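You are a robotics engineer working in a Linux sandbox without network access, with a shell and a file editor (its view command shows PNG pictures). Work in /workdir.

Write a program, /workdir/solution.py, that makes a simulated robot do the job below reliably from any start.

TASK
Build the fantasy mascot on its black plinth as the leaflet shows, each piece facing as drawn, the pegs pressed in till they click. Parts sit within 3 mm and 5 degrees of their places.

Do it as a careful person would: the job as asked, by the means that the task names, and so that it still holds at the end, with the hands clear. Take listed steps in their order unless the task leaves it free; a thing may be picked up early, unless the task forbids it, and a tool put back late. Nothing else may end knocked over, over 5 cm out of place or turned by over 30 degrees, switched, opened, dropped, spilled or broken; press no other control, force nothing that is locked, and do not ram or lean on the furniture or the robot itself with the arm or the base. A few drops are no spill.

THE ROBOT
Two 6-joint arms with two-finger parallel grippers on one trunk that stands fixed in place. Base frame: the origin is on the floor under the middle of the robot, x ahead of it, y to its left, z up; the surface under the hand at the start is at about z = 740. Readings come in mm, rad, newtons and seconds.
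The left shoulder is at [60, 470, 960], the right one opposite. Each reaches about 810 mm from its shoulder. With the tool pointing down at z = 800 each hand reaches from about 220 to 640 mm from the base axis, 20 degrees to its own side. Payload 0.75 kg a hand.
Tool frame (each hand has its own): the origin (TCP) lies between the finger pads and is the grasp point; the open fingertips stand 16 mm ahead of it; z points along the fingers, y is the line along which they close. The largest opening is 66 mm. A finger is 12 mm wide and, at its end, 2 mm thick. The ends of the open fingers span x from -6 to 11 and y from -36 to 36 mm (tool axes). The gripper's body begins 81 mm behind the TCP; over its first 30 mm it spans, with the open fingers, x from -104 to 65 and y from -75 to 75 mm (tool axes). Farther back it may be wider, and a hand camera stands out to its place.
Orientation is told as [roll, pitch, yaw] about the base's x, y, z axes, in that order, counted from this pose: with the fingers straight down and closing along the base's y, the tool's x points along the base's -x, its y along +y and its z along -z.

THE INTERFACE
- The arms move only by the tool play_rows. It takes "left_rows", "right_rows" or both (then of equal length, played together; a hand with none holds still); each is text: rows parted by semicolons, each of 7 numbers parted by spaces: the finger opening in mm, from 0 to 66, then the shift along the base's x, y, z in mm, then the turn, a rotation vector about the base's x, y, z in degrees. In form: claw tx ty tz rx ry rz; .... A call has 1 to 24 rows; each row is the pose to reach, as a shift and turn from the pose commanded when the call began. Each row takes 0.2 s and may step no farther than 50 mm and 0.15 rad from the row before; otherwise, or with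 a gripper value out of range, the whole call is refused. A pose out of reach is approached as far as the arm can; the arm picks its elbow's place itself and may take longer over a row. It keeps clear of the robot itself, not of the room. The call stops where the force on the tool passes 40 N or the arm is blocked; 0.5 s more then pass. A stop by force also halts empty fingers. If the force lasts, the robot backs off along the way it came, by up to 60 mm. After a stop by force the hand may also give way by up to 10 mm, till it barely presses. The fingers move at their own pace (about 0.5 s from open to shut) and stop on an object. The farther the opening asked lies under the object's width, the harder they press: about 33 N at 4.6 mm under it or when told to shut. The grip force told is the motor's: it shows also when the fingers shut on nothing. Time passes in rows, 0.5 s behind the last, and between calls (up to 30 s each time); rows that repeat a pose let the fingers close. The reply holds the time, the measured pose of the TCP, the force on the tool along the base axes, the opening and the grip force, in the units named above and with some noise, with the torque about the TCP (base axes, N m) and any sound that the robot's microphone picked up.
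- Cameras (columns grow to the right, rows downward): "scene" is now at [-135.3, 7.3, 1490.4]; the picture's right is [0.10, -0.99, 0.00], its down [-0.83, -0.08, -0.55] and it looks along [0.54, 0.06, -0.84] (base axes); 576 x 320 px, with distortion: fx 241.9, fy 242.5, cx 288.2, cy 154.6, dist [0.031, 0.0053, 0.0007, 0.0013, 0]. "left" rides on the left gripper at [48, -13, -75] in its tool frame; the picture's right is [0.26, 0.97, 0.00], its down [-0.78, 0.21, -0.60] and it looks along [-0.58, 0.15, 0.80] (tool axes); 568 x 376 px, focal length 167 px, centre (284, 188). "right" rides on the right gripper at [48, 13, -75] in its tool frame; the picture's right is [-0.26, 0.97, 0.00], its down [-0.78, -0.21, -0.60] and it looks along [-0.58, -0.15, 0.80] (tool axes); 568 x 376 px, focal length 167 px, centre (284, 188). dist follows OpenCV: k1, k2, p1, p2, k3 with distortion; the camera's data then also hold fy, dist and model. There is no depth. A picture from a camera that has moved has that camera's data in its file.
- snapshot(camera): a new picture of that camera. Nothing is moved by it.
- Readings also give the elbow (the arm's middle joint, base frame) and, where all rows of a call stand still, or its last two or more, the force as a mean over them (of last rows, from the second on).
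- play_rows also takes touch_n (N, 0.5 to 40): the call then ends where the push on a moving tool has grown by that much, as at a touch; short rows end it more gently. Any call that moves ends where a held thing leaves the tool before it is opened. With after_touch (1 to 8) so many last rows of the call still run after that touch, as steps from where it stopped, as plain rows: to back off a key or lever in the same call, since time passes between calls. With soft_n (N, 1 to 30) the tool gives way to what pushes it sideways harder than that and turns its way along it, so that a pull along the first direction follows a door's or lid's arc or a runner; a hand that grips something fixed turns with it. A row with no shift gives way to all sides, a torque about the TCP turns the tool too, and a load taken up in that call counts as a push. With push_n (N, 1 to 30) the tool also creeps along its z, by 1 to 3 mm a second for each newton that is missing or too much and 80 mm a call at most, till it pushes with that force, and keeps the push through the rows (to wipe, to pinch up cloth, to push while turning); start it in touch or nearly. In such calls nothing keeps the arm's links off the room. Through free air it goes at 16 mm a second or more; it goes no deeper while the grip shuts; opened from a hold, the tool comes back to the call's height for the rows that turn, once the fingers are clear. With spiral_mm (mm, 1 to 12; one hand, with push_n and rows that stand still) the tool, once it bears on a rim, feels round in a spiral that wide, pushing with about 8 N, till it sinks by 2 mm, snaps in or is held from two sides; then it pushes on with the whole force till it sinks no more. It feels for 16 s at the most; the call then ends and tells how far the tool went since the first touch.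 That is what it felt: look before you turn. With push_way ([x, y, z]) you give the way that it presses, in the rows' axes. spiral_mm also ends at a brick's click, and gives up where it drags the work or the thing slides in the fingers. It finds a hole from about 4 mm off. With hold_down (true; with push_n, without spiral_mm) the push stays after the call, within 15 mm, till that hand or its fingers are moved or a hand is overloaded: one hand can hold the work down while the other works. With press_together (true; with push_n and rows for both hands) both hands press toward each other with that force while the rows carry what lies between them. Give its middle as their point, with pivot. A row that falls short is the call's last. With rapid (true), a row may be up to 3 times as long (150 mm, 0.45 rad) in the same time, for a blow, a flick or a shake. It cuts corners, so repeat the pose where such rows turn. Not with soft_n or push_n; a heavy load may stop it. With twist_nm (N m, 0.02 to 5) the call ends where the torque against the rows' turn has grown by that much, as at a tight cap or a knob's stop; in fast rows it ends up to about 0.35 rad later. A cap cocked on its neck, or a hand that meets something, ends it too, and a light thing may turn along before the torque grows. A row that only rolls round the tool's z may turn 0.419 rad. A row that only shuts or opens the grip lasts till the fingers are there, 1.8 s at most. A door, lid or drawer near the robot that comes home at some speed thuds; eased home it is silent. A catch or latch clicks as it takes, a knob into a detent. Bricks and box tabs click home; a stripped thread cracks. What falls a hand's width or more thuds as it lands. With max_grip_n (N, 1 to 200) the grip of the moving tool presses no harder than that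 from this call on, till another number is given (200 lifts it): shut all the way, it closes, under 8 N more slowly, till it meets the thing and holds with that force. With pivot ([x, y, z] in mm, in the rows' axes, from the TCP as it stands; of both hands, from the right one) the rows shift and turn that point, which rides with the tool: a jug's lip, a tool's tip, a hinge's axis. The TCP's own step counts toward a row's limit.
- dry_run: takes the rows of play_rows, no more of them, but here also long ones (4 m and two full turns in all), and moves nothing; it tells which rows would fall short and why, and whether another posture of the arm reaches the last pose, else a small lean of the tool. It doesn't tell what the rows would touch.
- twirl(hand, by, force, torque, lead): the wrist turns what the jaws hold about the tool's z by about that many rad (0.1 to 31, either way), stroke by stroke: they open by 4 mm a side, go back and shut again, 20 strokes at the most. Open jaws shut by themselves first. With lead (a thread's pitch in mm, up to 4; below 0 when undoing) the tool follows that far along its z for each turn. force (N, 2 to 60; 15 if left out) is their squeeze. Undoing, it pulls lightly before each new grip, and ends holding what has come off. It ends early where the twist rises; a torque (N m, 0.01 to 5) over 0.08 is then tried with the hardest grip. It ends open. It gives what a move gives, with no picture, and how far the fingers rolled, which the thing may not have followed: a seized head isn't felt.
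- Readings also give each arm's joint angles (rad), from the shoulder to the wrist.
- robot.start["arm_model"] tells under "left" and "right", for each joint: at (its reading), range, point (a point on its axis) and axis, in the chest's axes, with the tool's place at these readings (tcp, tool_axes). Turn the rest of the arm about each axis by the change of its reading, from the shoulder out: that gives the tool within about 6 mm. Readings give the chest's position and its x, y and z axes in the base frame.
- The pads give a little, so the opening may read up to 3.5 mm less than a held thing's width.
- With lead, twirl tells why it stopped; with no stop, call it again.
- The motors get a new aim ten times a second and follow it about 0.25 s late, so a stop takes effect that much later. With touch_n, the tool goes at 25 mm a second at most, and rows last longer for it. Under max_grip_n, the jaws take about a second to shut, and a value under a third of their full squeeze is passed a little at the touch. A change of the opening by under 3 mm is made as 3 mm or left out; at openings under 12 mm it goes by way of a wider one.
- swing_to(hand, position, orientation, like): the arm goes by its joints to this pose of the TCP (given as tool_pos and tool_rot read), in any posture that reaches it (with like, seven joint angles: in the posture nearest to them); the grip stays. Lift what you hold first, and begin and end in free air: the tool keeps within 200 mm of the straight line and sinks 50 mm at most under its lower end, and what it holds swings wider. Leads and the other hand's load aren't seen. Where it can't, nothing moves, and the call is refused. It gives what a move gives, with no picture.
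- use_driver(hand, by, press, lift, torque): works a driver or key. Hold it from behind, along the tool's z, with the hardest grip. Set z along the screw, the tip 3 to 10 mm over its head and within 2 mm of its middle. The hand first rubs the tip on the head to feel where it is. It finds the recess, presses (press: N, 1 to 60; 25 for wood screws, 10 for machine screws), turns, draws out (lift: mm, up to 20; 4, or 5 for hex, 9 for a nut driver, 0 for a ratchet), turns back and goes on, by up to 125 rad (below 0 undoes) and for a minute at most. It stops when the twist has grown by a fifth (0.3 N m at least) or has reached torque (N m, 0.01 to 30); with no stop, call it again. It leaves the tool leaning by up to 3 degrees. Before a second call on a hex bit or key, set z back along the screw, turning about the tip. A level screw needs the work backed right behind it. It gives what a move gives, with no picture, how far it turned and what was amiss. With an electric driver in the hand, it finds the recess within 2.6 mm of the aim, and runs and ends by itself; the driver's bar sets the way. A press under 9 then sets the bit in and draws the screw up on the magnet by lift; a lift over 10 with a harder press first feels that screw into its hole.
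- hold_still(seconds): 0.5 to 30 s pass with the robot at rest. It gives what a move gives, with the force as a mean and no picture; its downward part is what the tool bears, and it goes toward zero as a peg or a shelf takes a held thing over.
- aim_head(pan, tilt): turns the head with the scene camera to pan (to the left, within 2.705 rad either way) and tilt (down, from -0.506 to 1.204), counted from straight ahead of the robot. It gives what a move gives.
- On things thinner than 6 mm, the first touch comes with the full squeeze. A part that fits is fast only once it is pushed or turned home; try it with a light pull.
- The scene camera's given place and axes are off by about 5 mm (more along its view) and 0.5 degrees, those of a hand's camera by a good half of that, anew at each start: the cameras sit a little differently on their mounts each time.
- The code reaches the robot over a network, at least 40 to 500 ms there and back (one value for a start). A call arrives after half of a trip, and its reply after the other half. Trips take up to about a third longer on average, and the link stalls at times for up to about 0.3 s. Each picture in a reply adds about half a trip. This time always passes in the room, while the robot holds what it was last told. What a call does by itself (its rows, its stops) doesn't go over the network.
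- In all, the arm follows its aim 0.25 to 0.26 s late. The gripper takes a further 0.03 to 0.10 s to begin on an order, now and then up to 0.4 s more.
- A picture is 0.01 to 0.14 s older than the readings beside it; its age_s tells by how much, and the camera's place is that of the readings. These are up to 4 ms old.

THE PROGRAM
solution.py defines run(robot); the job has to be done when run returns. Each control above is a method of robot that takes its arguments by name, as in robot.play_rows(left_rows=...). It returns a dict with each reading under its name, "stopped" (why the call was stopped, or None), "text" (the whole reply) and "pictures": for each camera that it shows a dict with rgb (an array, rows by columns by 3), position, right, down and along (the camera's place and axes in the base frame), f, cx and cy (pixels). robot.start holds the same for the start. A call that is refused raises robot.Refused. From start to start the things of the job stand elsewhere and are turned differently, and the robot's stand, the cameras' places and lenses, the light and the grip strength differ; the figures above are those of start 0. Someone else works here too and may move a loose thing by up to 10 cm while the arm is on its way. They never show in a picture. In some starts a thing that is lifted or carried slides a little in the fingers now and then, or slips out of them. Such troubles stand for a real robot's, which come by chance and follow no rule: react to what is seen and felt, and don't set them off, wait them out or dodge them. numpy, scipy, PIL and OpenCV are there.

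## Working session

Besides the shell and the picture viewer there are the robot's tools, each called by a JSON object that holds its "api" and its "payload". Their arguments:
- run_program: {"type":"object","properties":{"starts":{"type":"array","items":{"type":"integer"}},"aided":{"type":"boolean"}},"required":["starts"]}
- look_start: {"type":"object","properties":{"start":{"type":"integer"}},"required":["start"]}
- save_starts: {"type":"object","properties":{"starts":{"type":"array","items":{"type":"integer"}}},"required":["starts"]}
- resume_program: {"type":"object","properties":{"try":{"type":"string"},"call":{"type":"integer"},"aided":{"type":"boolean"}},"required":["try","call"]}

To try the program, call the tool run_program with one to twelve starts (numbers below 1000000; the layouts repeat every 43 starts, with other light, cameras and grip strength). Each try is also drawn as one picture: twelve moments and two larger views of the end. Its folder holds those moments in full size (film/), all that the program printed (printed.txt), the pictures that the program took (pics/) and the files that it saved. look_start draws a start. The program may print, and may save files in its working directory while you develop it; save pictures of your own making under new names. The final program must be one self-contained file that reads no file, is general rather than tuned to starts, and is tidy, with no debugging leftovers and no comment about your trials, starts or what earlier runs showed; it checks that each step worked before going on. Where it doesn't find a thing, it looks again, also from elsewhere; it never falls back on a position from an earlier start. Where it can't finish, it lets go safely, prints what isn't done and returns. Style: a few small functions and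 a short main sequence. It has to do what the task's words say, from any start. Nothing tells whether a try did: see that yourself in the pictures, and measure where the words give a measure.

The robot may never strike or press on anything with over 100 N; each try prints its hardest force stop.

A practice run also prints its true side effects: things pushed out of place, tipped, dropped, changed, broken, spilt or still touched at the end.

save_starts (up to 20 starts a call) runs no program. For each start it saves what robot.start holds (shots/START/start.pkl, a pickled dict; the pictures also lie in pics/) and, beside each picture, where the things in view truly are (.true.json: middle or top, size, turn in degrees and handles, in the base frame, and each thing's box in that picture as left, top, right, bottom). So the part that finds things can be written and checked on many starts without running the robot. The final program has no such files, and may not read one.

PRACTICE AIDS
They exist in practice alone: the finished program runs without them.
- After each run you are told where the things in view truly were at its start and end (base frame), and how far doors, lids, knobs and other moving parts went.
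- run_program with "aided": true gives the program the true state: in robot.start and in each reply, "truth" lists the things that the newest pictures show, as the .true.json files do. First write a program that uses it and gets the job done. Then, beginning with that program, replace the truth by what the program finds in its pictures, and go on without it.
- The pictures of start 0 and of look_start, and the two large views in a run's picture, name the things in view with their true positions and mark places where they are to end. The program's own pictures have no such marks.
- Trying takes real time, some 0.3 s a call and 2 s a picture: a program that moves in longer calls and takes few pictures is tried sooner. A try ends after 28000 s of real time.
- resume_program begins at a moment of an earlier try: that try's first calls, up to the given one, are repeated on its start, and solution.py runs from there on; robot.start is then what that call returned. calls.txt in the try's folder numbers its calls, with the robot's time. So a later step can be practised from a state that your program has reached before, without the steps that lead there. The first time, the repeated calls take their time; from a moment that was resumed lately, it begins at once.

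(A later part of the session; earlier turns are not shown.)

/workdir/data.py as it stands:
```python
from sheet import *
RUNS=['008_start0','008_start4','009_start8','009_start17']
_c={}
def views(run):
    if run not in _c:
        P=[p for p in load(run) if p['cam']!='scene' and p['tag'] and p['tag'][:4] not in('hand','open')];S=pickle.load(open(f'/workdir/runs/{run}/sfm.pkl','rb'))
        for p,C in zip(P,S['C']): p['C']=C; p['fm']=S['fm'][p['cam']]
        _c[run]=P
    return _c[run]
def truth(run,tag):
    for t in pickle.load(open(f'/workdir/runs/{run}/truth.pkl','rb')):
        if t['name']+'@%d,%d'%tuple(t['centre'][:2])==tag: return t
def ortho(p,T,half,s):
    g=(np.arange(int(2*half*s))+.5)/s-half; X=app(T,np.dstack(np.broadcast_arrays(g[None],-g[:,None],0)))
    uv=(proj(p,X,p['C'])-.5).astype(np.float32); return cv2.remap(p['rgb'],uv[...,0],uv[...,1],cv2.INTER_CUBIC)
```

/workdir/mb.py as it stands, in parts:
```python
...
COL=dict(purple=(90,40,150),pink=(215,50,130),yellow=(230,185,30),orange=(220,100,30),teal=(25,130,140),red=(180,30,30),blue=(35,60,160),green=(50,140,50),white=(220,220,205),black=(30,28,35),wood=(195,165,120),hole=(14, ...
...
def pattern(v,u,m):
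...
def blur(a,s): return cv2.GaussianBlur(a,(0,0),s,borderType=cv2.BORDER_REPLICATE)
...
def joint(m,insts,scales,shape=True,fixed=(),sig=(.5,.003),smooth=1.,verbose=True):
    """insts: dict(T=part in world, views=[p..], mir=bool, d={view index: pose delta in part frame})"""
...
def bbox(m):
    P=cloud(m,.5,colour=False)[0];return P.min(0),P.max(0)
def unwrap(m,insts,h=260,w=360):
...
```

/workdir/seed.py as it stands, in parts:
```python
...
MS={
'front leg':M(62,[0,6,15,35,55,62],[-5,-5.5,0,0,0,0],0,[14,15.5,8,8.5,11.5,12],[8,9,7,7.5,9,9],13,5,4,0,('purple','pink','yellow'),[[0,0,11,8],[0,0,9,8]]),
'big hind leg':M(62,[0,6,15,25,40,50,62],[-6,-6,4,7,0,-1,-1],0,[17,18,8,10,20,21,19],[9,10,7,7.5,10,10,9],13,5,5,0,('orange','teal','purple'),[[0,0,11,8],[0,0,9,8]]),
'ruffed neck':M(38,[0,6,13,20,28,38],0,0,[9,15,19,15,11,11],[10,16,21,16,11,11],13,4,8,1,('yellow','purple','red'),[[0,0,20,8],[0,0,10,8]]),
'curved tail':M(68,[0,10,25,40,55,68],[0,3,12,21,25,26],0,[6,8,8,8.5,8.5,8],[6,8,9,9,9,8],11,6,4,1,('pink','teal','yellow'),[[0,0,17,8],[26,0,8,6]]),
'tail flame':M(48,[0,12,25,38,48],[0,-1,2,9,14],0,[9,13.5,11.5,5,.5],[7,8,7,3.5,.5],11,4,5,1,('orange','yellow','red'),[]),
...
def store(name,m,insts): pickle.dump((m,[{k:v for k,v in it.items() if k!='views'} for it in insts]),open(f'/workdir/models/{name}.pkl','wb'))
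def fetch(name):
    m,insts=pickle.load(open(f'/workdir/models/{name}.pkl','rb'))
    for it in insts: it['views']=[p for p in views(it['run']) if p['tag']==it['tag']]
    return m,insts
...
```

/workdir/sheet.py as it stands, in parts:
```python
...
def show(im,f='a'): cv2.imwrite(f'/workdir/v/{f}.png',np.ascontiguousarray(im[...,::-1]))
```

View /workdir/v/a.png

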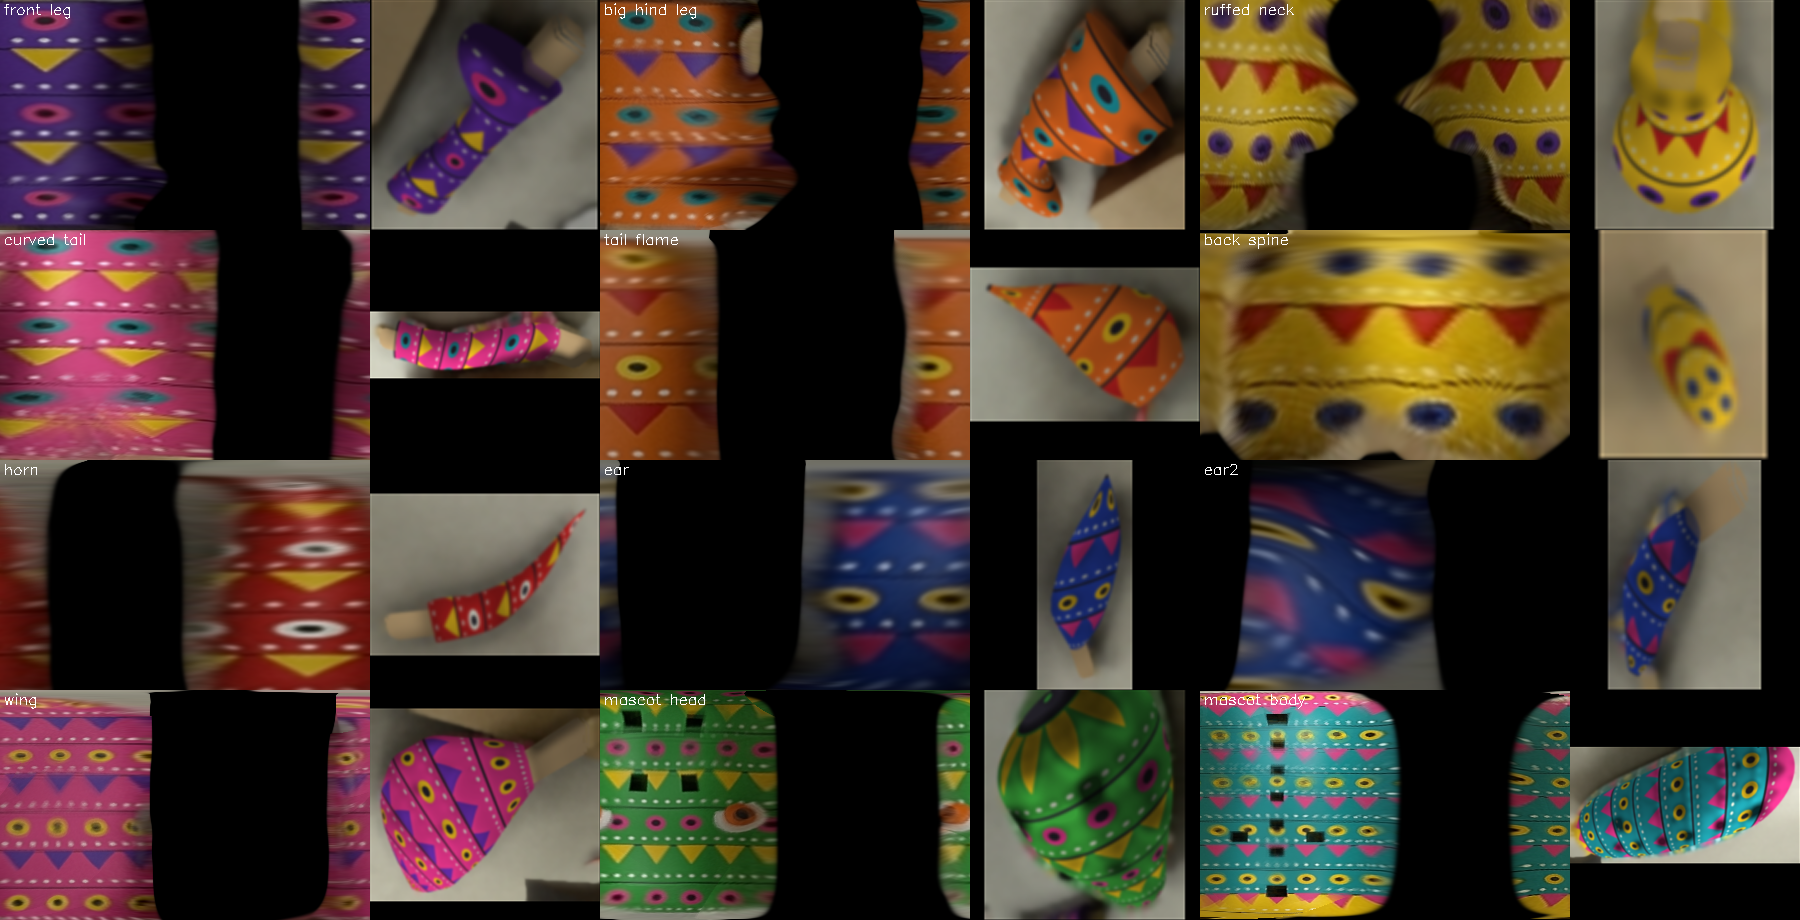

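```bash
cd /workdir; sed -i "/^'ear2'/d" seed.py; cat > ref1.py <<'E'
from seed import *
for name in list(MS)[int(sys.argv[1])::2]:
    m,insts=fetch(name);print(name,end=' ')
    if name=='curved tail': insts=[it for it in insts if it['t']['tilt']>90]
    for rnd in range(2):
      for mir in(False,True):
        L=[it for it in insts if it['mir']==mir]
        if not L: continue
        key='ph2' if mir else 'ph';U=[unwrap(m,[it],120,180).astype(F) for it in L];best=[]
        for rep in (range(max(2,m['rep']-2),m['rep']+3) if not mir else [m['rep']]):
            for ph in np.arange(0,1,1/16):
                v,u=np.meshgrid((119.5-np.arange(120))/120*m['bands'],((np.arange(180)+.5)/180+m[key]/m['rep'])*rep-ph,indexing='ij');A=blur(pattern(v,u,m),1);A=A/(A.sum(2,keepdims=True)+40);A-=A.mean(1,keepdims=True)
                best.append((sum(((blur(x,1)/(blur(x,1).sum(2,keepdims=True)+40)-np.array(COL[m['col'][0]])/(sum(COL[m['col'][0]])+40))*A).sum(2)[x.sum(2)>60].sum() for x in U),rep,ph))
        _,rep,ph=max(best);print('rep',rep,ph,end=' ')
        if not mir and rep!=m['rep'] and 'ph2' in m: m['ph2']*=rep/m['rep']
        m['rep']=rep;m[key]=ph
      joint(m,insts,[2,2,2,2] if rnd==0 else [2,1,1,1],fixed=('e','wv') if rnd==0 else ('wv',),sig=(.3,.0015),verbose=False)
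    joint(m,insts,[1],fixed=('wv',),sig=(.3,.0015));lo,hi=bbox(m)
    print((hi-lo).round(1),'H %.1f e %.2f ph %.2f'%(m['H'],m['e'],m['ph']),np.round(m['pegs'],1).tolist(),np.round([np.median(list(it['err'].values())) for it in insts],2),flush=True);store(name,m,insts)
E
export OMP_NUM_THREADS=1 OPENBLAS_NUM_THREADS=1; time (python3 ref1.py 0 > /tmp/s4.txt 2>&1 & python3 ref1.py 1 > /tmp/s0.txt 2>&1; wait); cat /tmp/s4.txt /tmp/s0.txt; python3 - <<'E'
from seed import *
m,insts=fetch('mascot body');a=unwrap(m,insts,900,1000)[:,:560]
m,insts=fetch('mascot head');b=unwrap(m,insts,900,1500)[:,:800]
show(np.hstack([a,b]))
E
```

```text
front leg rep 4 0.6875 rep 4 0.6875 1:0.300/0.29 [31.  15.1 81.5] H 59.4 e 1.56 ph 0.71 [[0.0, 0.0, 11.4, 6.3], [-1.2, 0.0, 10.7, 6.9]] [0.29 0.26 0.34 0.3  0.3 ]
ruffed neck rep 8 0.0625 rep 8 0.0 1:0.262/1.01 [38.7 40.5 68. ] H 42.5 e 2.14 ph 0.03 [[0.0, 0.0, 15.3, 5.9], [-2.4, 0.0, 10.2, 6.4]] [0.24 0.28 0.25]
tail flame rep 5 0.0 rep 5 0.0 1:0.217/0.13 [31.  16.  50.3] H 50.3 e 2.43 ph -0.01 [] [0.23 0.2 ]
horn rep 3 0.0625 rep 3 0.0 rep 3 0.0625 rep 3 0.125 1:0.285/0.55 [27.2 19.5 65.2] H 53.4 e 1.37 ph 0.04 [[0.0, 0.0, 11.8, 4.9]] [0.31 0.23 0.25 0.31 0.29]
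wing rep 9 0.75 rep 9 0.6875 rep 9 0.75 rep 9 0.6875 1:0.308/1.24 [ 75.4  41.  111.9] H 102.0 e 1.92 ph 0.75 [[0.0, 0.0, 9.8, 6.3]] [0.32 0.35 0.26 0.34 0.23]
mascot body rep 12 0.5 rep 12 0.5 1:0.450/0.81 [167.9  57.5  67.1] H 167.9 e 2.60 ph 0.47 [] [0.45]
big hind leg rep 6 0.6875 rep 6 0.75 1:0.404/0.19 [42.9 16.7 82.5] H 60.0 e 1.78 ph 0.74 [[0.0, 0.0, 10.8, 6.2], [-1.0, 0.0, 11.7, 6.2]] [0.42 0.28 0.65 0.41 0.41]
curved tail rep 4 0.1875 rep 4 0.25 1:0.332/0.24 [37.2 17.2 93. ] H 65.8 e 1.91 ph 0.30 [[0.0, 0.0, 16.7, 6.0], [24.0, 0.0, 10.5, 5.1]] [0.34 0.33]
back spine rep 4 0.0 rep 4 0.0 1:0.180/0.26 [18.2  8.9 43.5] H 31.4 e 2.98 ph 0.00 [[0.0, 0.0, 12.2, 6.4]] [0.18 0.19]
ear rep 3 0.0 rep 3 0.0 rep 3 0.0 rep 3 0.0 1:0.349/0.46 [15.9 27.  53.8] H 39.5 e 1.14 ph 0.03 [[0.0, 0.0, 14.3, 4.4]] [0.34 0.33 0.36 0.36]
mascot head rep 10 0.75 rep 10 0.75 1:0.364/0.64 [84.4 48.4 42.5] H 84.4 e 2.45 ph 0.76 [] [0.35 0.39]
real	2m4.363s
user	3m6.456s
sys	0m5.744s
```

View /workdir/v/a.png

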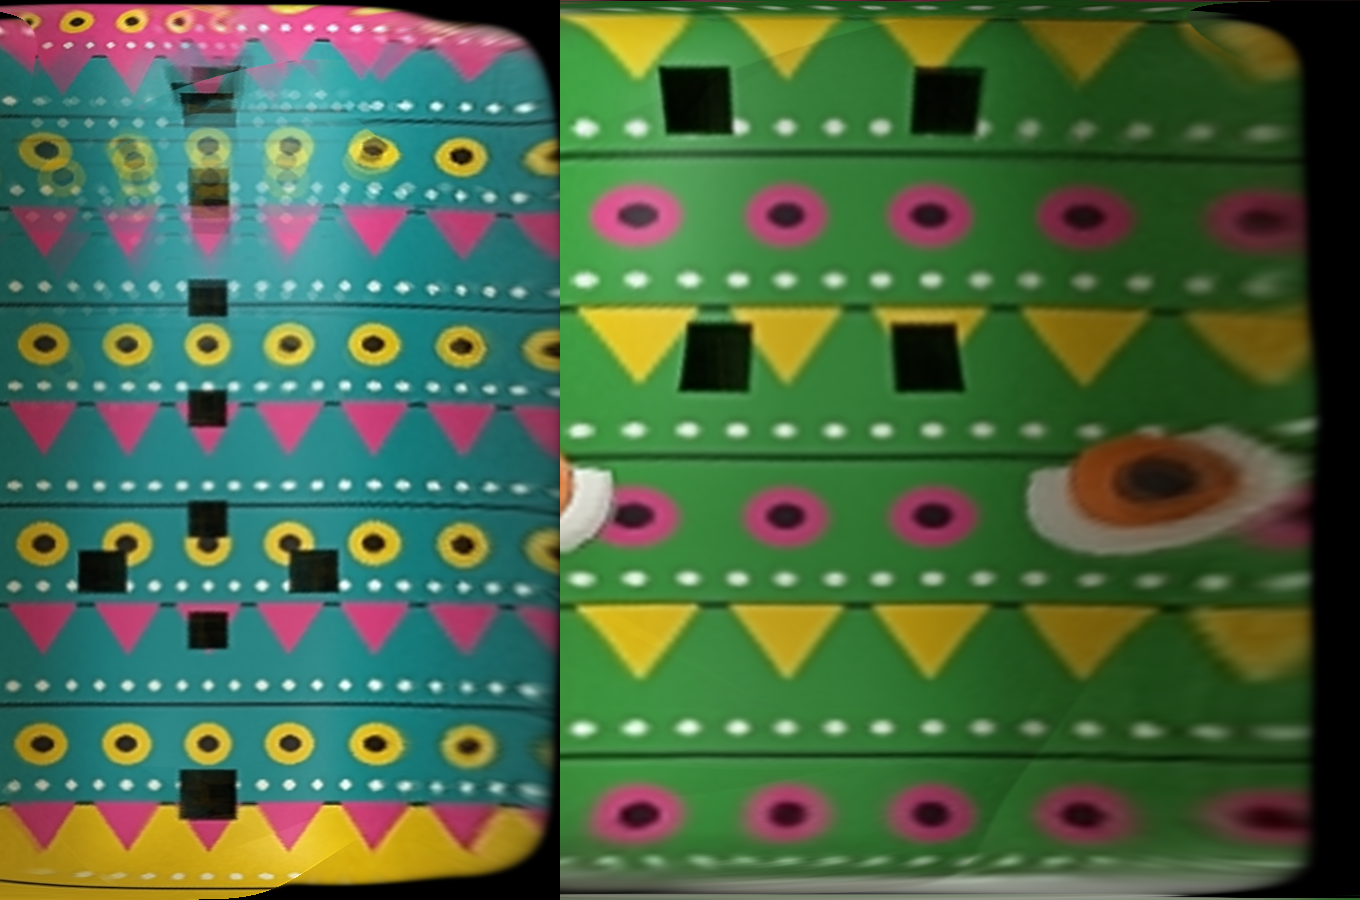

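```bash
cd /workdir; ls -la; wc -l *.py; ls models runs
```

```text
total 120
drwxr-xr-x  9 agent agent  4096 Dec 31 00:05 .
drwxr-xr-x 22 root  root   4096 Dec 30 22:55 ..
drwxr-xr-x  2 agent agent  4096 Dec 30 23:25 __pycache__
-rw-r--r--  1 agent agent  2384 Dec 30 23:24 bot.py
-rw-r--r--  1 agent agent  3931 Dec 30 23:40 collect.py
-rw-r--r--  1 agent agent   794 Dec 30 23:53 data.py
-rw-r--r--  1 agent agent  1082 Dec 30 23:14 fake.py
-rw-r--r--  1 agent agent  2144 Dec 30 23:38 kfit.py
-rw-r--r--  1 agent agent  2336 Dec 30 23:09 kin.py
-rw-r--r--  1 agent agent 14232 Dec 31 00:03 mb.py
drwxr-xr-x  2 agent agent  4096 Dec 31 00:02 models
drwxr-xr-x  2 agent agent  4096 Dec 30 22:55 pics
-rw-r--r--  1 agent agent  1495 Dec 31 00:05 ref1.py
drwxr-xr-x 11 agent agent  4096 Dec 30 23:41 runs
-rw-r--r--  1 agent agent  4221 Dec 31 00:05 seed.py
-rw-r--r--  1 agent agent  7725 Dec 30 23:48 sfm.py
-rw-r--r--  1 agent agent   622 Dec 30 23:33 sheet.py
drwxr-xr-x 47 agent agent  4096 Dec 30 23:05 shots
-rw-r--r--  1 agent agent  3931 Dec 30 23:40 solution.py
drwxr-xr-x  3 agent agent  4096 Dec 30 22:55 start0
-rw-r--r--  1 agent agent   235 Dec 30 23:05 tru.py
-rw-r--r--  1 agent agent   268 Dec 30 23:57 unw.py
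-rw-r--r--  1 agent agent   237 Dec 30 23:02 up.py
drwxr-xr-x  2 agent agent  4096 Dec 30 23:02 v
   41 bot.py
   59 collect.py
   15 data.py
   20 fake.py
   36 kfit.py
   43 kin.py
  180 mb.py
   19 ref1.py
   48 seed.py
  100 sfm.py
   10 sheet.py
   59 solution.py
    7 tru.py
    5 unw.py
    6 up.py
  648 total
models:
back spine.pkl
big hind leg.pkl
curved tail.pkl
ear.pkl
ear2.pkl
front leg.pkl
horn.pkl
mascot body.pkl
mascot head.pkl
ruffed neck.pkl
tail flame.pkl
wing.pkl

runs:
002_start1
005_start0
006_start0
006_start1
007_start0
008_start0
008_start4
009_start17
009_start8
```

```bash
cd /workdir; cat mb.py
```

```text
# model building: parametric lofts, splat renderer, joint fit
from data import *
from scipy.interpolate import CubicSpline
import copy
F=np.float32
COL=dict(purple=(90,40,150),pink=(215,50,130),yellow=(230,185,30),orange=(220,100,30),teal=(25,130,140),red=(180,30,30),blue=(35,60,160),green=(50,140,50),white=(220,220,205),black=(30,28,35),wood=(195,165,120),hole=(14,12,10))
PAT=dict(dot=.15,dr=.04,du=.07,ey=.56,ev=.2,eu=.27,pv=.1,pu=.13,apex=.42,base=.93,tw=.42,line=.97,lw=.03)
def pattern(v,u,m):
    k=np.floor(v);y=v-k;x=u%1-.5;eye=(k+m['par'])%2==0;base,ring,tri=m['col'];P=PAT
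    out=np.zeros(y.shape+(3,),F)+COL[base]
    if m.get('plain'): return out
    if 'caps' in m: out[k<=0]=COL[m['caps'][0]]; out[k>=m['bands']-1]=COL[m['caps'][1]]
    out[((y-P['dot'])/P['dr'])**2+(((u*3+P.get('dph',0))%1-.5)/3/P['du'])**2<1]=COL['white']
    out[eye&(((y-P['ey'])/P['ev'])**2+(x/P['eu'])**2<1)]=COL[ring]
    out[eye&(((y-P['ey'])/P['pv'])**2+(x/P['pu'])**2<1)]=COL['black']
    out[~eye&(y<P['base'])&(np.abs(x)<P['tw']*(y-P['apex'])/(P['base']-P['apex']))]=COL[tri]
    out[np.abs(y-P['line'])<P['lw']]=COL['black']
    return out
def surf(m,s,th):
    s=s+np.interp(s,np.linspace(0,1,m['bands']+1),np.r_[0,m['wv'],0])/m['H']
    K=m['prof'].shape[1];t=np.arccos(np.clip(1-2*s,-1,1))/np.pi if m.get('long') else s
    cx,cy,a,b=CubicSpline(np.linspace(0,1,K),m['prof'],axis=1)(t);a=np.maximum(a,.05);b=np.maximum(b,.05)
    c,n=np.cos(th),np.sin(th);e=m['e'];k=(np.abs(c)**e+np.abs(n)**e)**(-1/e)
    if m.get('su'): c=np.sign(c)*np.abs(c)**(2/e);n=np.sign(n)*np.abs(n)**(2/e);k=1
    X=np.stack(np.broadcast_arrays(cx+a*c*k,cy+b*n*k,s*m['H']),-1)
    return X[...,[2,0,1]]-[m['H']/2,0,0] if m.get('long') else X
def quads(G):
    return ((G[1:,1:]+G[:-1,:-1]+G[1:,:-1]+G[:-1,1:])/4).reshape(-1,3),.5*np.cross(G[:-1,1:]-G[1:,:-1],G[1:,1:]-G[:-1,:-1]).reshape(-1,3)
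def layout(m,d):
    t=np.linspace(0,1,200);s=(1-np.cos(np.pi*t))/2;G=surf(m,s[:,None],np.linspace(0,2*np.pi,17)[None])
    L=np.r_[0,np.cumsum(np.linalg.norm(np.diff(G,axis=0),axis=2).max(1))];r=m['prof'][2:].max()
    return np.interp(np.linspace(0,L[-1],int(L[-1]/d)+2),L,s),int(6.6*r/d)+6
def cloud(m,d,lay=None,colour=True):
    s,n=lay or layout(m,d);u=np.linspace(0,1,n+1);th=2*np.pi*(u+m['ph']/m['rep'])
    G=surf(m,s[:,None],th[None]);P,N=quads(G);Ps=[P];Ns=[N];Cs=[]
    if colour:
        sf=np.interp((np.arange(3*(len(s)-1))+.5)/3,np.arange(len(s)),s);uf=(np.arange(3*n)+.5)/(3*n)
        V,U=np.broadcast_arrays(sf[:,None]*m['bands'],uf[None]*m['rep']);T=pattern(V,U,m)
        if m.get('holes'):
            X=surf(m,sf[:,None],2*np.pi*(uf+m['ph']/m['rep'])[None])
            for hx,hy,w in m['holes']: T[(np.maximum(abs(X[...,0]-hx),abs(X[...,1]-hy))<w/2)&(X[...,2]>m['prof'][1].mean())]=COL['hole']
        Cs=[cv2.resize(T,(n,len(s)-1),interpolation=cv2.INTER_AREA).reshape(-1,3)]
    def add(G,c): P,N=quads(G);Ps.append(P);Ns.append(N);Cs.append(np.zeros((len(P),3))+COL[c])
    k=np.linspace(0,1,n//7+2)[:,None,None]
    add(G[0].mean(0)+k*(G[0]-G[0].mean(0)),m['col'][0]);add(G[-1].mean(0)+k[::-1]*(G[-1]-G[-1].mean(0)),m['col'][0])
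    for j,(x,y,L,w) in enumerate(m['pegs']):
        nn=int(7/d)+1;a=np.linspace(-1,1,nn+1)[:-1];o=np.ones(nn);sq=np.r_[np.c_[a,-o],np.c_[o,a],np.c_[-a,o],np.c_[-o,-a],[[-1,-1]]]
        z=np.r_[np.linspace(0,L-2,int((20 if j==0 else 10)/d)+2),L-1,np.full(nn//2+2,L)];r=np.r_[np.full(len(z)-nn//2-3,w/2),w/2-.5,np.linspace(w/2-1,0,nn//2+2)]
        G=np.dstack([r[:,None,None]*sq+[x,y],np.broadcast_to((m['H']+z if j else -z)[:,None],(len(z),len(sq)))]);add(G if j else G[::-1],'wood')
    return np.vstack(Ps).astype(F),np.vstack(Ns).astype(F),np.vstack(Cs).astype(F) if colour else None
import scipy.sparse as sp
def splat(X,N,f,c,shape):
    h,w=shape;z=np.maximum(X[:,2],1);area=-(X*N).sum(1)*f*f/z**3;u=X[:,0]/z*f+c[0];v=X[:,1]/z*f+c[1]
    i=np.flatnonzero((area>0)&(X[:,2]>10)&(u>0)&(u<w-1)&(v>0)&(v<h-1));u,v,z,area=u[i],v[i],z[i],area[i]
    k=(v+.5).astype(int)*w+(u+.5).astype(int);zb=np.full(h*w,1e9,F);np.minimum.at(zb,k,z);g=z<zb[k]+5+3*z/f
    i,u,v,area=i[g],u[g],v[g],area[g];u0=u.astype(int);v0=v.astype(int);a=(u-u0).astype(F);b=(v-v0).astype(F);k=v0*w+u0
    W=np.stack([(1-a)*(1-b),a*(1-b),(1-a)*b,a*b],1)*area[:,None]
    return sp.csc_matrix((W.ravel(),(k[:,None]+[0,1,w,w+1]).ravel(),np.arange(len(i)+1)*4),(h*w,len(i))),i
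def blur(a,s): return cv2.GaussianBlur(a,(0,0),s,borderType=cv2.BORDER_REPLICATE)
def prep(p):
    if 'I' not in p:
        I=p['rgb'].astype(F);mx=I.max(2);sat=(mx-I.min(2))/(mx+1);g=(sat<.25)&(mx>90)&(mx<245);g[200:]=False
        w=np.median(I[g],0) if g.sum()>500 else np.array([170,165,145.]);p['gain']=(w.mean()/w*[1.05,1.03,.92]).astype(F);p['I']=True
    I=p['rgb']*p['gain'];dark=cv2.morphologyEx((I.max(2)<70).astype(np.uint8),cv2.MORPH_OPEN,np.ones((3,3)))&(cv2.erode(p['fm'],np.ones((5,5)))==0)
    return I,(1-cv2.dilate(dark,np.ones((5,5)))).astype(F)
def compare(p,cl,Tc,sc,flows=None,dbg=False):
    """cl in part frame, Tc part in camera; returns weighted residuals and Jacobian (6 pose + flows)"""
    I,M=prep(p);P,N,C=cl;R=Tc[:3,:3].astype(F);X=P@R.T+Tc[:3,3].astype(F);f=p['f']/sc;c=np.array([p['cx'],p['cy']])/sc-.5
    if sc>1: I=cv2.resize(I,None,fx=1/sc,fy=1/sc,interpolation=cv2.INTER_AREA);M=cv2.resize(M,None,fx=1/sc,fy=1/sc,interpolation=cv2.INTER_AREA)
    uv=X[::7,:2]/np.maximum(X[::7,2:],10)*f+c;lo=np.maximum(uv.min(0).astype(int)-7,0);hi=np.minimum(uv.max(0).astype(int)+8,I.shape[1::-1])
    if (hi-lo).min()<8: return None
    I=I[lo[1]:hi[1],lo[0]:hi[0]];M=M[lo[1]:hi[1],lo[0]:hi[0]].copy();M[:2]=M[-2:]=0;M[:,:2]=M[:,-2:]=0;c=c-lo;h,w=M.shape
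    S,i=splat(X,N@R.T,f,c,(h,w))
    if len(i)<20: return None
    acc=(S@np.c_[C[i],np.ones(len(i),F),X[i,2]]).reshape(h,w,5).astype(F);al=np.minimum(acc[...,3],1)
    al[cv2.erode((al>.3).astype(np.uint8),np.ones((3,3)))>0]=1
    A=acc[...,:3]*(al/(acc[...,3]+1e-6))[...,None];wz=blur(acc[...,3],1.5)+1e-9;Z=np.maximum(blur(acc[...,4],1.5)/wz,10)
    mx=I.max(2);wb=(cv2.dilate(al,np.ones((3,3)))<.05)*(.01+np.exp(-((mx-I.min(2))/(mx+10)/.35)**2)).astype(F)*(M+.01)
    B=(blur(I*wb[...,None],1.5)+.01*blur(I*wb[...,None],5))/(blur(wb,1.5)+.01*blur(wb,5)+1e-12)[...,None]
    A=blur(A,.7);al=blur(al,.7);I=blur(I,.7);Bk=(1-al)[...,None]*B;M=cv2.erode(M,np.ones((3,3)))
    s=blur(((I-Bk)*A).sum(2)*M*al,3)/(blur((A*A).sum(2)*M*al,3)+1e-3);s0=np.median(s[al*M>.5]) if (al*M>.5).any() else 1;s=np.clip(s,.4*s0,2*s0)
    pred=s[...,None]*A+Bk;nrm=blur(pred.mean(2),2)+20;r=(I-pred)/nrm[...,None]
    G=.5*(pred+I);gx=cv2.Sobel(G,-1,1,0,ksize=1)/2/nrm[...,None];gy=cv2.Sobel(G,-1,0,1,ksize=1)/2/nrm[...,None]
    e=blur((r*r).sum(2),1);y,x=np.nonzero((al>.03)&(M>.9))
    if len(y)<15: return None
    e=e[y,x];med=np.median(e);W=np.sqrt(1/(1+e/(3*med))/med)*.35
    z=Z[y,x];Xp=np.c_[(x-c[0])/f*z,(y-c[1])/f*z,z];g3=np.stack([gx[y,x],gy[y,x],-(gx[y,x]*Xp[:,:1]+gy[y,x]*Xp[:,1:2])/z[:,None]],2)*(f/z*W)[:,None,None]
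    go=g3@R;Xo=(Xp-Tc[:3,3])@R;J=[go,np.cross(Xo[:,None],go)]
    if flows is not None:
        fl=(S@flows[i].reshape(len(i),-1)).reshape(h,w,-1).astype(F);k=3*flows.shape[2]
        fl=np.dstack([blur(np.ascontiguousarray(fl[...,a:a+120]),1) for a in range(0,k,120)])[y,x]/(blur(acc[...,3],1)[y,x,None]+1e-6)
        J.append(go@fl.reshape(len(y),3,-1))
    J=-np.concatenate(J,2).reshape(3*len(y),-1);rr=(r[y,x]*W[:,None]).ravel()
    if dbg: return I,pred,r
    return J.T@J,J.T@rr,np.sqrt(e.mean()),len(y)
def ex(d): return pose(rv(d[3:6]),d[:3])
def dl(T): return np.r_[T[:3,3],lg(T[:3,:3])]
def adj(T):
    R,t=T[:3,:3],T[:3,3];return np.block([[R,np.cross(t,R.T).T],[np.zeros((3,3)),R]])
def satmask(p):
    if 'sm' not in p: I,M=prep(p);mx=I.max(2);p['sm']=((mx-I.min(2))/(mx+5)>.5)|((I[...,2]-I[...,1])/(mx+5)>.1)|((I[...,1]-I[...,0])/(mx+5)>.2);p['sm']=cv2.morphologyEx((p['sm']&(mx>45)).astype(np.uint8),cv2.MORPH_CLOSE,np.ones((5,5))).astype(np.uint8)
    return p['sm']
def iou(p,cl,Tc):
    X=app(Tc,cl[0][(cl[2]!=COL['wood']).any(1)]);uv=(X[:,:2]/np.maximum(X[:,2:],5)*p['f']+[p['cx'],p['cy']]).astype(int);g=(uv>=0).all(1)&(uv<[568,376]).all(1);A=np.zeros((376,568),np.uint8);A[uv[g,1],uv[g,0]]=1
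    A=cv2.morphologyEx(A,cv2.MORPH_CLOSE,np.ones((3,3)));S=satmask(p)&cv2.dilate(A,np.ones((31,31)));a,b=cv2.moments(A,True),cv2.moments(S,True)
    return (A&S).sum()/((A|S).sum()+1),(np.array([b['m10'],b['m01']])/b['m00']-np.array([a['m10'],a['m01']])/a['m00'] if a['m00']*b['m00'] else np.zeros(2)),X.mean(0)
def centred(V,cl,T):
    for k in range(3):
        o=[iou(p,cl,inv(p['C'])@T) for p in V];A=np.vstack([np.c_[np.eye(2),-x[:2]/x[2]]*167/x[2]@p['C'][:3,:3].T for p,(_,d,x) in zip(V,o)])
        if k<2: T=pose(T[:3,:3],T[:3,3]+np.linalg.solve(A.T@A+.05*np.eye(3),A.T@np.concatenate([a[1] for a in o])))
    return np.mean([a[0] for a in o]),T
def mirror(m):
    m=copy.deepcopy(m);m['prof'][1]*=-1;m['ph']=m.get('ph2',m['ph']);return m
def getp(m): return np.r_[m['prof'].ravel(),m['H'],m['e'],m['ph'],np.ravel(m['pegs']),m['wv']]
def setp(m,x):
    m=dict(m);n=m['prof'].size;m['prof']=x[:n].reshape(4,-1).copy();m['H'],m['e'],m['ph']=x[n:n+3];k=len(m['wv']);m['pegs']=x[n+3:-k].reshape(-1,4).tolist();m['wv']=x[-k:].copy();return m
def free(m,fixed=()):
    K=m['prof'].shape[1];f=np.ones((4,K),bool)
    if m.get('long'): f[0]=False; f[1,K//2]=False
    elif m.get('mir'): f[:2,0]=False
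    else: f[1]=False; f[0,0]=bool(len(m['pegs']))
    pg=np.zeros((len(m['pegs']),4),bool);pg[:,2:]=True;pg[1:,0]=True
    return np.flatnonzero(np.r_[f.ravel(),True,'e' not in fixed,not m.get('plain'),pg.ravel()&('pegs' not in fixed),np.full(len(m['wv']),'wv' not in fixed)])
def joint(m,insts,scales,shape=True,fixed=(),sig=(.5,.003),smooth=1.,verbose=True):
    """insts: dict(T=part in world, views=[p..], mir=bool, d={view index: pose delta in part frame})"""
    for sc in scales:
        x=getp(m);fr=free(m,fixed) if shape else np.array([],int);ns=len(fr);n=ns+6*len(insts);H=np.zeros((n,n));g=np.zeros(n);back=[];errs=[];cache={}
        for a,it in enumerate(insts):
            get=(lambda mm:mirror(mm)) if it.get('mir') else (lambda mm:mm)
            for v,p in enumerate(it['views']):
                T0=inv(p['C'])@it['T'];dv=it.setdefault('d',{}).get(v,np.zeros(6));Tc=T0@ex(dv)
                zc=max(app(Tc,[0,0,0 if m.get('long') else m['H']/2])[2],40);s2=sc*(2 if m['H']>150 and zc<130 and sc<2 else 1);lv=np.round(2*np.log2(zc/167*s2*.6));key=(lv,bool(it.get('mir')))
                if key not in cache:
                    d=2**(lv/2);lay=layout(m,d);cl=cloud(get(m),d,lay);fl=None
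                    if shape:
                        fl=np.zeros(cl[0].shape+(ns,),F)
                        for j,k in enumerate(fr): y=x.copy();y[k]+=.01;fl[...,j]=(cloud(get(setp(m,y)),d,lay,False)[0]-cl[0])*100
                    cache[key]=cl,fl
                o=compare(p,cache[key][0],Tc,s2,cache[key][1])
                if o is None: continue
                Hv,gv,e,cnt=o;errs.append(e);it.setdefault('err',{})[v]=e;Ad=adj(T0);Pw=Ad.T@np.diag([sig[0]**-2]*3+[sig[1]**-2]*3)@Ad;Pw/=1+dv@Pw@dv/20
                ix=np.r_[ns+6*a+np.arange(6),np.arange(ns)].astype(int);Vi=np.linalg.inv(Hv[:6,:6]+Pw);b=gv[:6]-Pw@dv
                H[np.ix_(ix,ix)]+=Hv-Hv[:,:6]@Vi@Hv[:6];g[ix]+=gv-Hv[:,:6]@Vi@b;back.append((it,v,dv,Vi,b,Hv[:6],ix))
        if shape:
            K=m['prof'].shape[1];D=np.kron(np.eye(4),np.diff(np.eye(K),3,axis=0));D=np.c_[D,np.zeros((len(D),len(x)-4*K))]*smooth
            H[:ns,:ns]+=D[:,fr].T@D[:,fr]+np.eye(ns)*2;g[:ns]-=D[:,fr].T@(D@x)
        if shape and 't' in insts[0]:
            lay=layout(m,1.2);lay=(lay[0],48);sz=lambda y:np.ptp(np.vstack([cloud(dict(setp(m,y),ph=-1/96*m['rep']),1.2,lay,False)[0],surf(setp(m,y),np.array([[0.],[1.]]),np.arange(4)[None]*np.pi/2).reshape(-1,3)]),axis=0)
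            s0=sz(x);Js=np.array([(sz(x+.01*np.eye(len(x))[k])-s0)*100 for k in fr]).T;ws=m.get('ws',1)/.25**2
            H[:ns,:ns]+=Js.T@Js*ws;g[:ns]+=Js.T@(insts[0]['t']['size']-s0)*ws
        for a,it in enumerate(insts):
            if 't' in it:
                t=it['t']
                def ang(T):
                    dy=(np.degrees(np.arctan2(T[1,0],T[0,0]))-t['yaw']+180)%360-180
                    return np.r_[dy*np.hypot(T[0,0],T[1,0])*.7,np.degrees(T[2,:2]) if t['tilt']<3 else [np.degrees(np.arccos(T[2,2]))-t['tilt'],0]]*3
                r0=ang(it['T']);Ja=np.array([(ang(it['T']@ex(e*1e-3))-r0)*1e3 for e in np.eye(6)]).T;k=slice(ns+6*a,ns+6*a+6);H[k,k]+=Ja.T@Ja;g[k]-=Ja.T@r0
        d=np.linalg.solve(H+1e-3*np.eye(n),g)
        x[fr]+=np.clip(d[:ns],-2,2);m.update(setp(m,x))
        for a,it in enumerate(insts): it['T']=it['T']@ex(d[ns+6*a:][:6])
        for it,v,dv,Vi,b,Hx,ix in back: it['d'][v]=dv+Vi@(b-Hx@d[ix])
        if verbose: print('%d:%.3f/%.2f'%(sc,np.median(errs),np.abs(d[:ns]).max() if shape else 0),end=' ',flush=True)
    return np.mean(errs) if errs else 9
def bbox(m):
    P=cloud(m,.5,colour=False)[0];return P.min(0),P.max(0)
def unwrap(m,insts,h=260,w=360):
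    acc=np.zeros((h,w,3));ws=np.zeros((h,w))
    for it in insts:
        mm=mirror(m) if it.get('mir') else m
        G=surf(mm,np.linspace(0,1,h+1)[:,None],2*np.pi*(np.linspace(0,1,w+1)+mm['ph']/mm['rep'])[None]);P,N=quads(G)
        for v,p in enumerate(it['views']):
            Tc=inv(p['C'])@it['T']@ex(it['d'].get(v,np.zeros(6)));X=app(Tc,P);cs=np.maximum(-(unit(X)*(unit(N)@Tc[:3,:3].T)).sum(1),0);I,M=prep(p)
            uv=(X[:,:2]/np.maximum(X[:,2:],1)*p['f']+[p['cx']-.5,p['cy']-.5]).reshape(h,w,2).astype(F)
            wt=((cs*100/np.maximum(X[:,2],30))**4).reshape(h,w)*cv2.remap(cv2.erode(M,np.ones((3,3)),borderValue=0),uv[...,0],uv[...,1],1)
            acc+=cv2.remap(I,uv[...,0],uv[...,1],cv2.INTER_CUBIC)*wt[...,None];ws+=wt
    return np.clip(acc/(ws[...,None]+1e-4),0,255).astype(np.uint8)[::-1].copy()
def overlay(m,it,v,size=260):
    p=it['views'][v];Tc=inv(p['C'])@it['T']@ex(it['d'].get(v,np.zeros(6)));o=compare(p,cloud(mirror(m) if it.get('mir') else m,.3 if m['H']<100 else .4),Tc,1,dbg=True)
    if o is None: return [np.zeros((size,size,3),np.uint8)]*2
    h,w=o[0].shape[:2];return [crop(np.clip(a,0,255).astype(np.uint8),(w/2,h/2),max(h,w)/2,size) for a in o[:2]]
```

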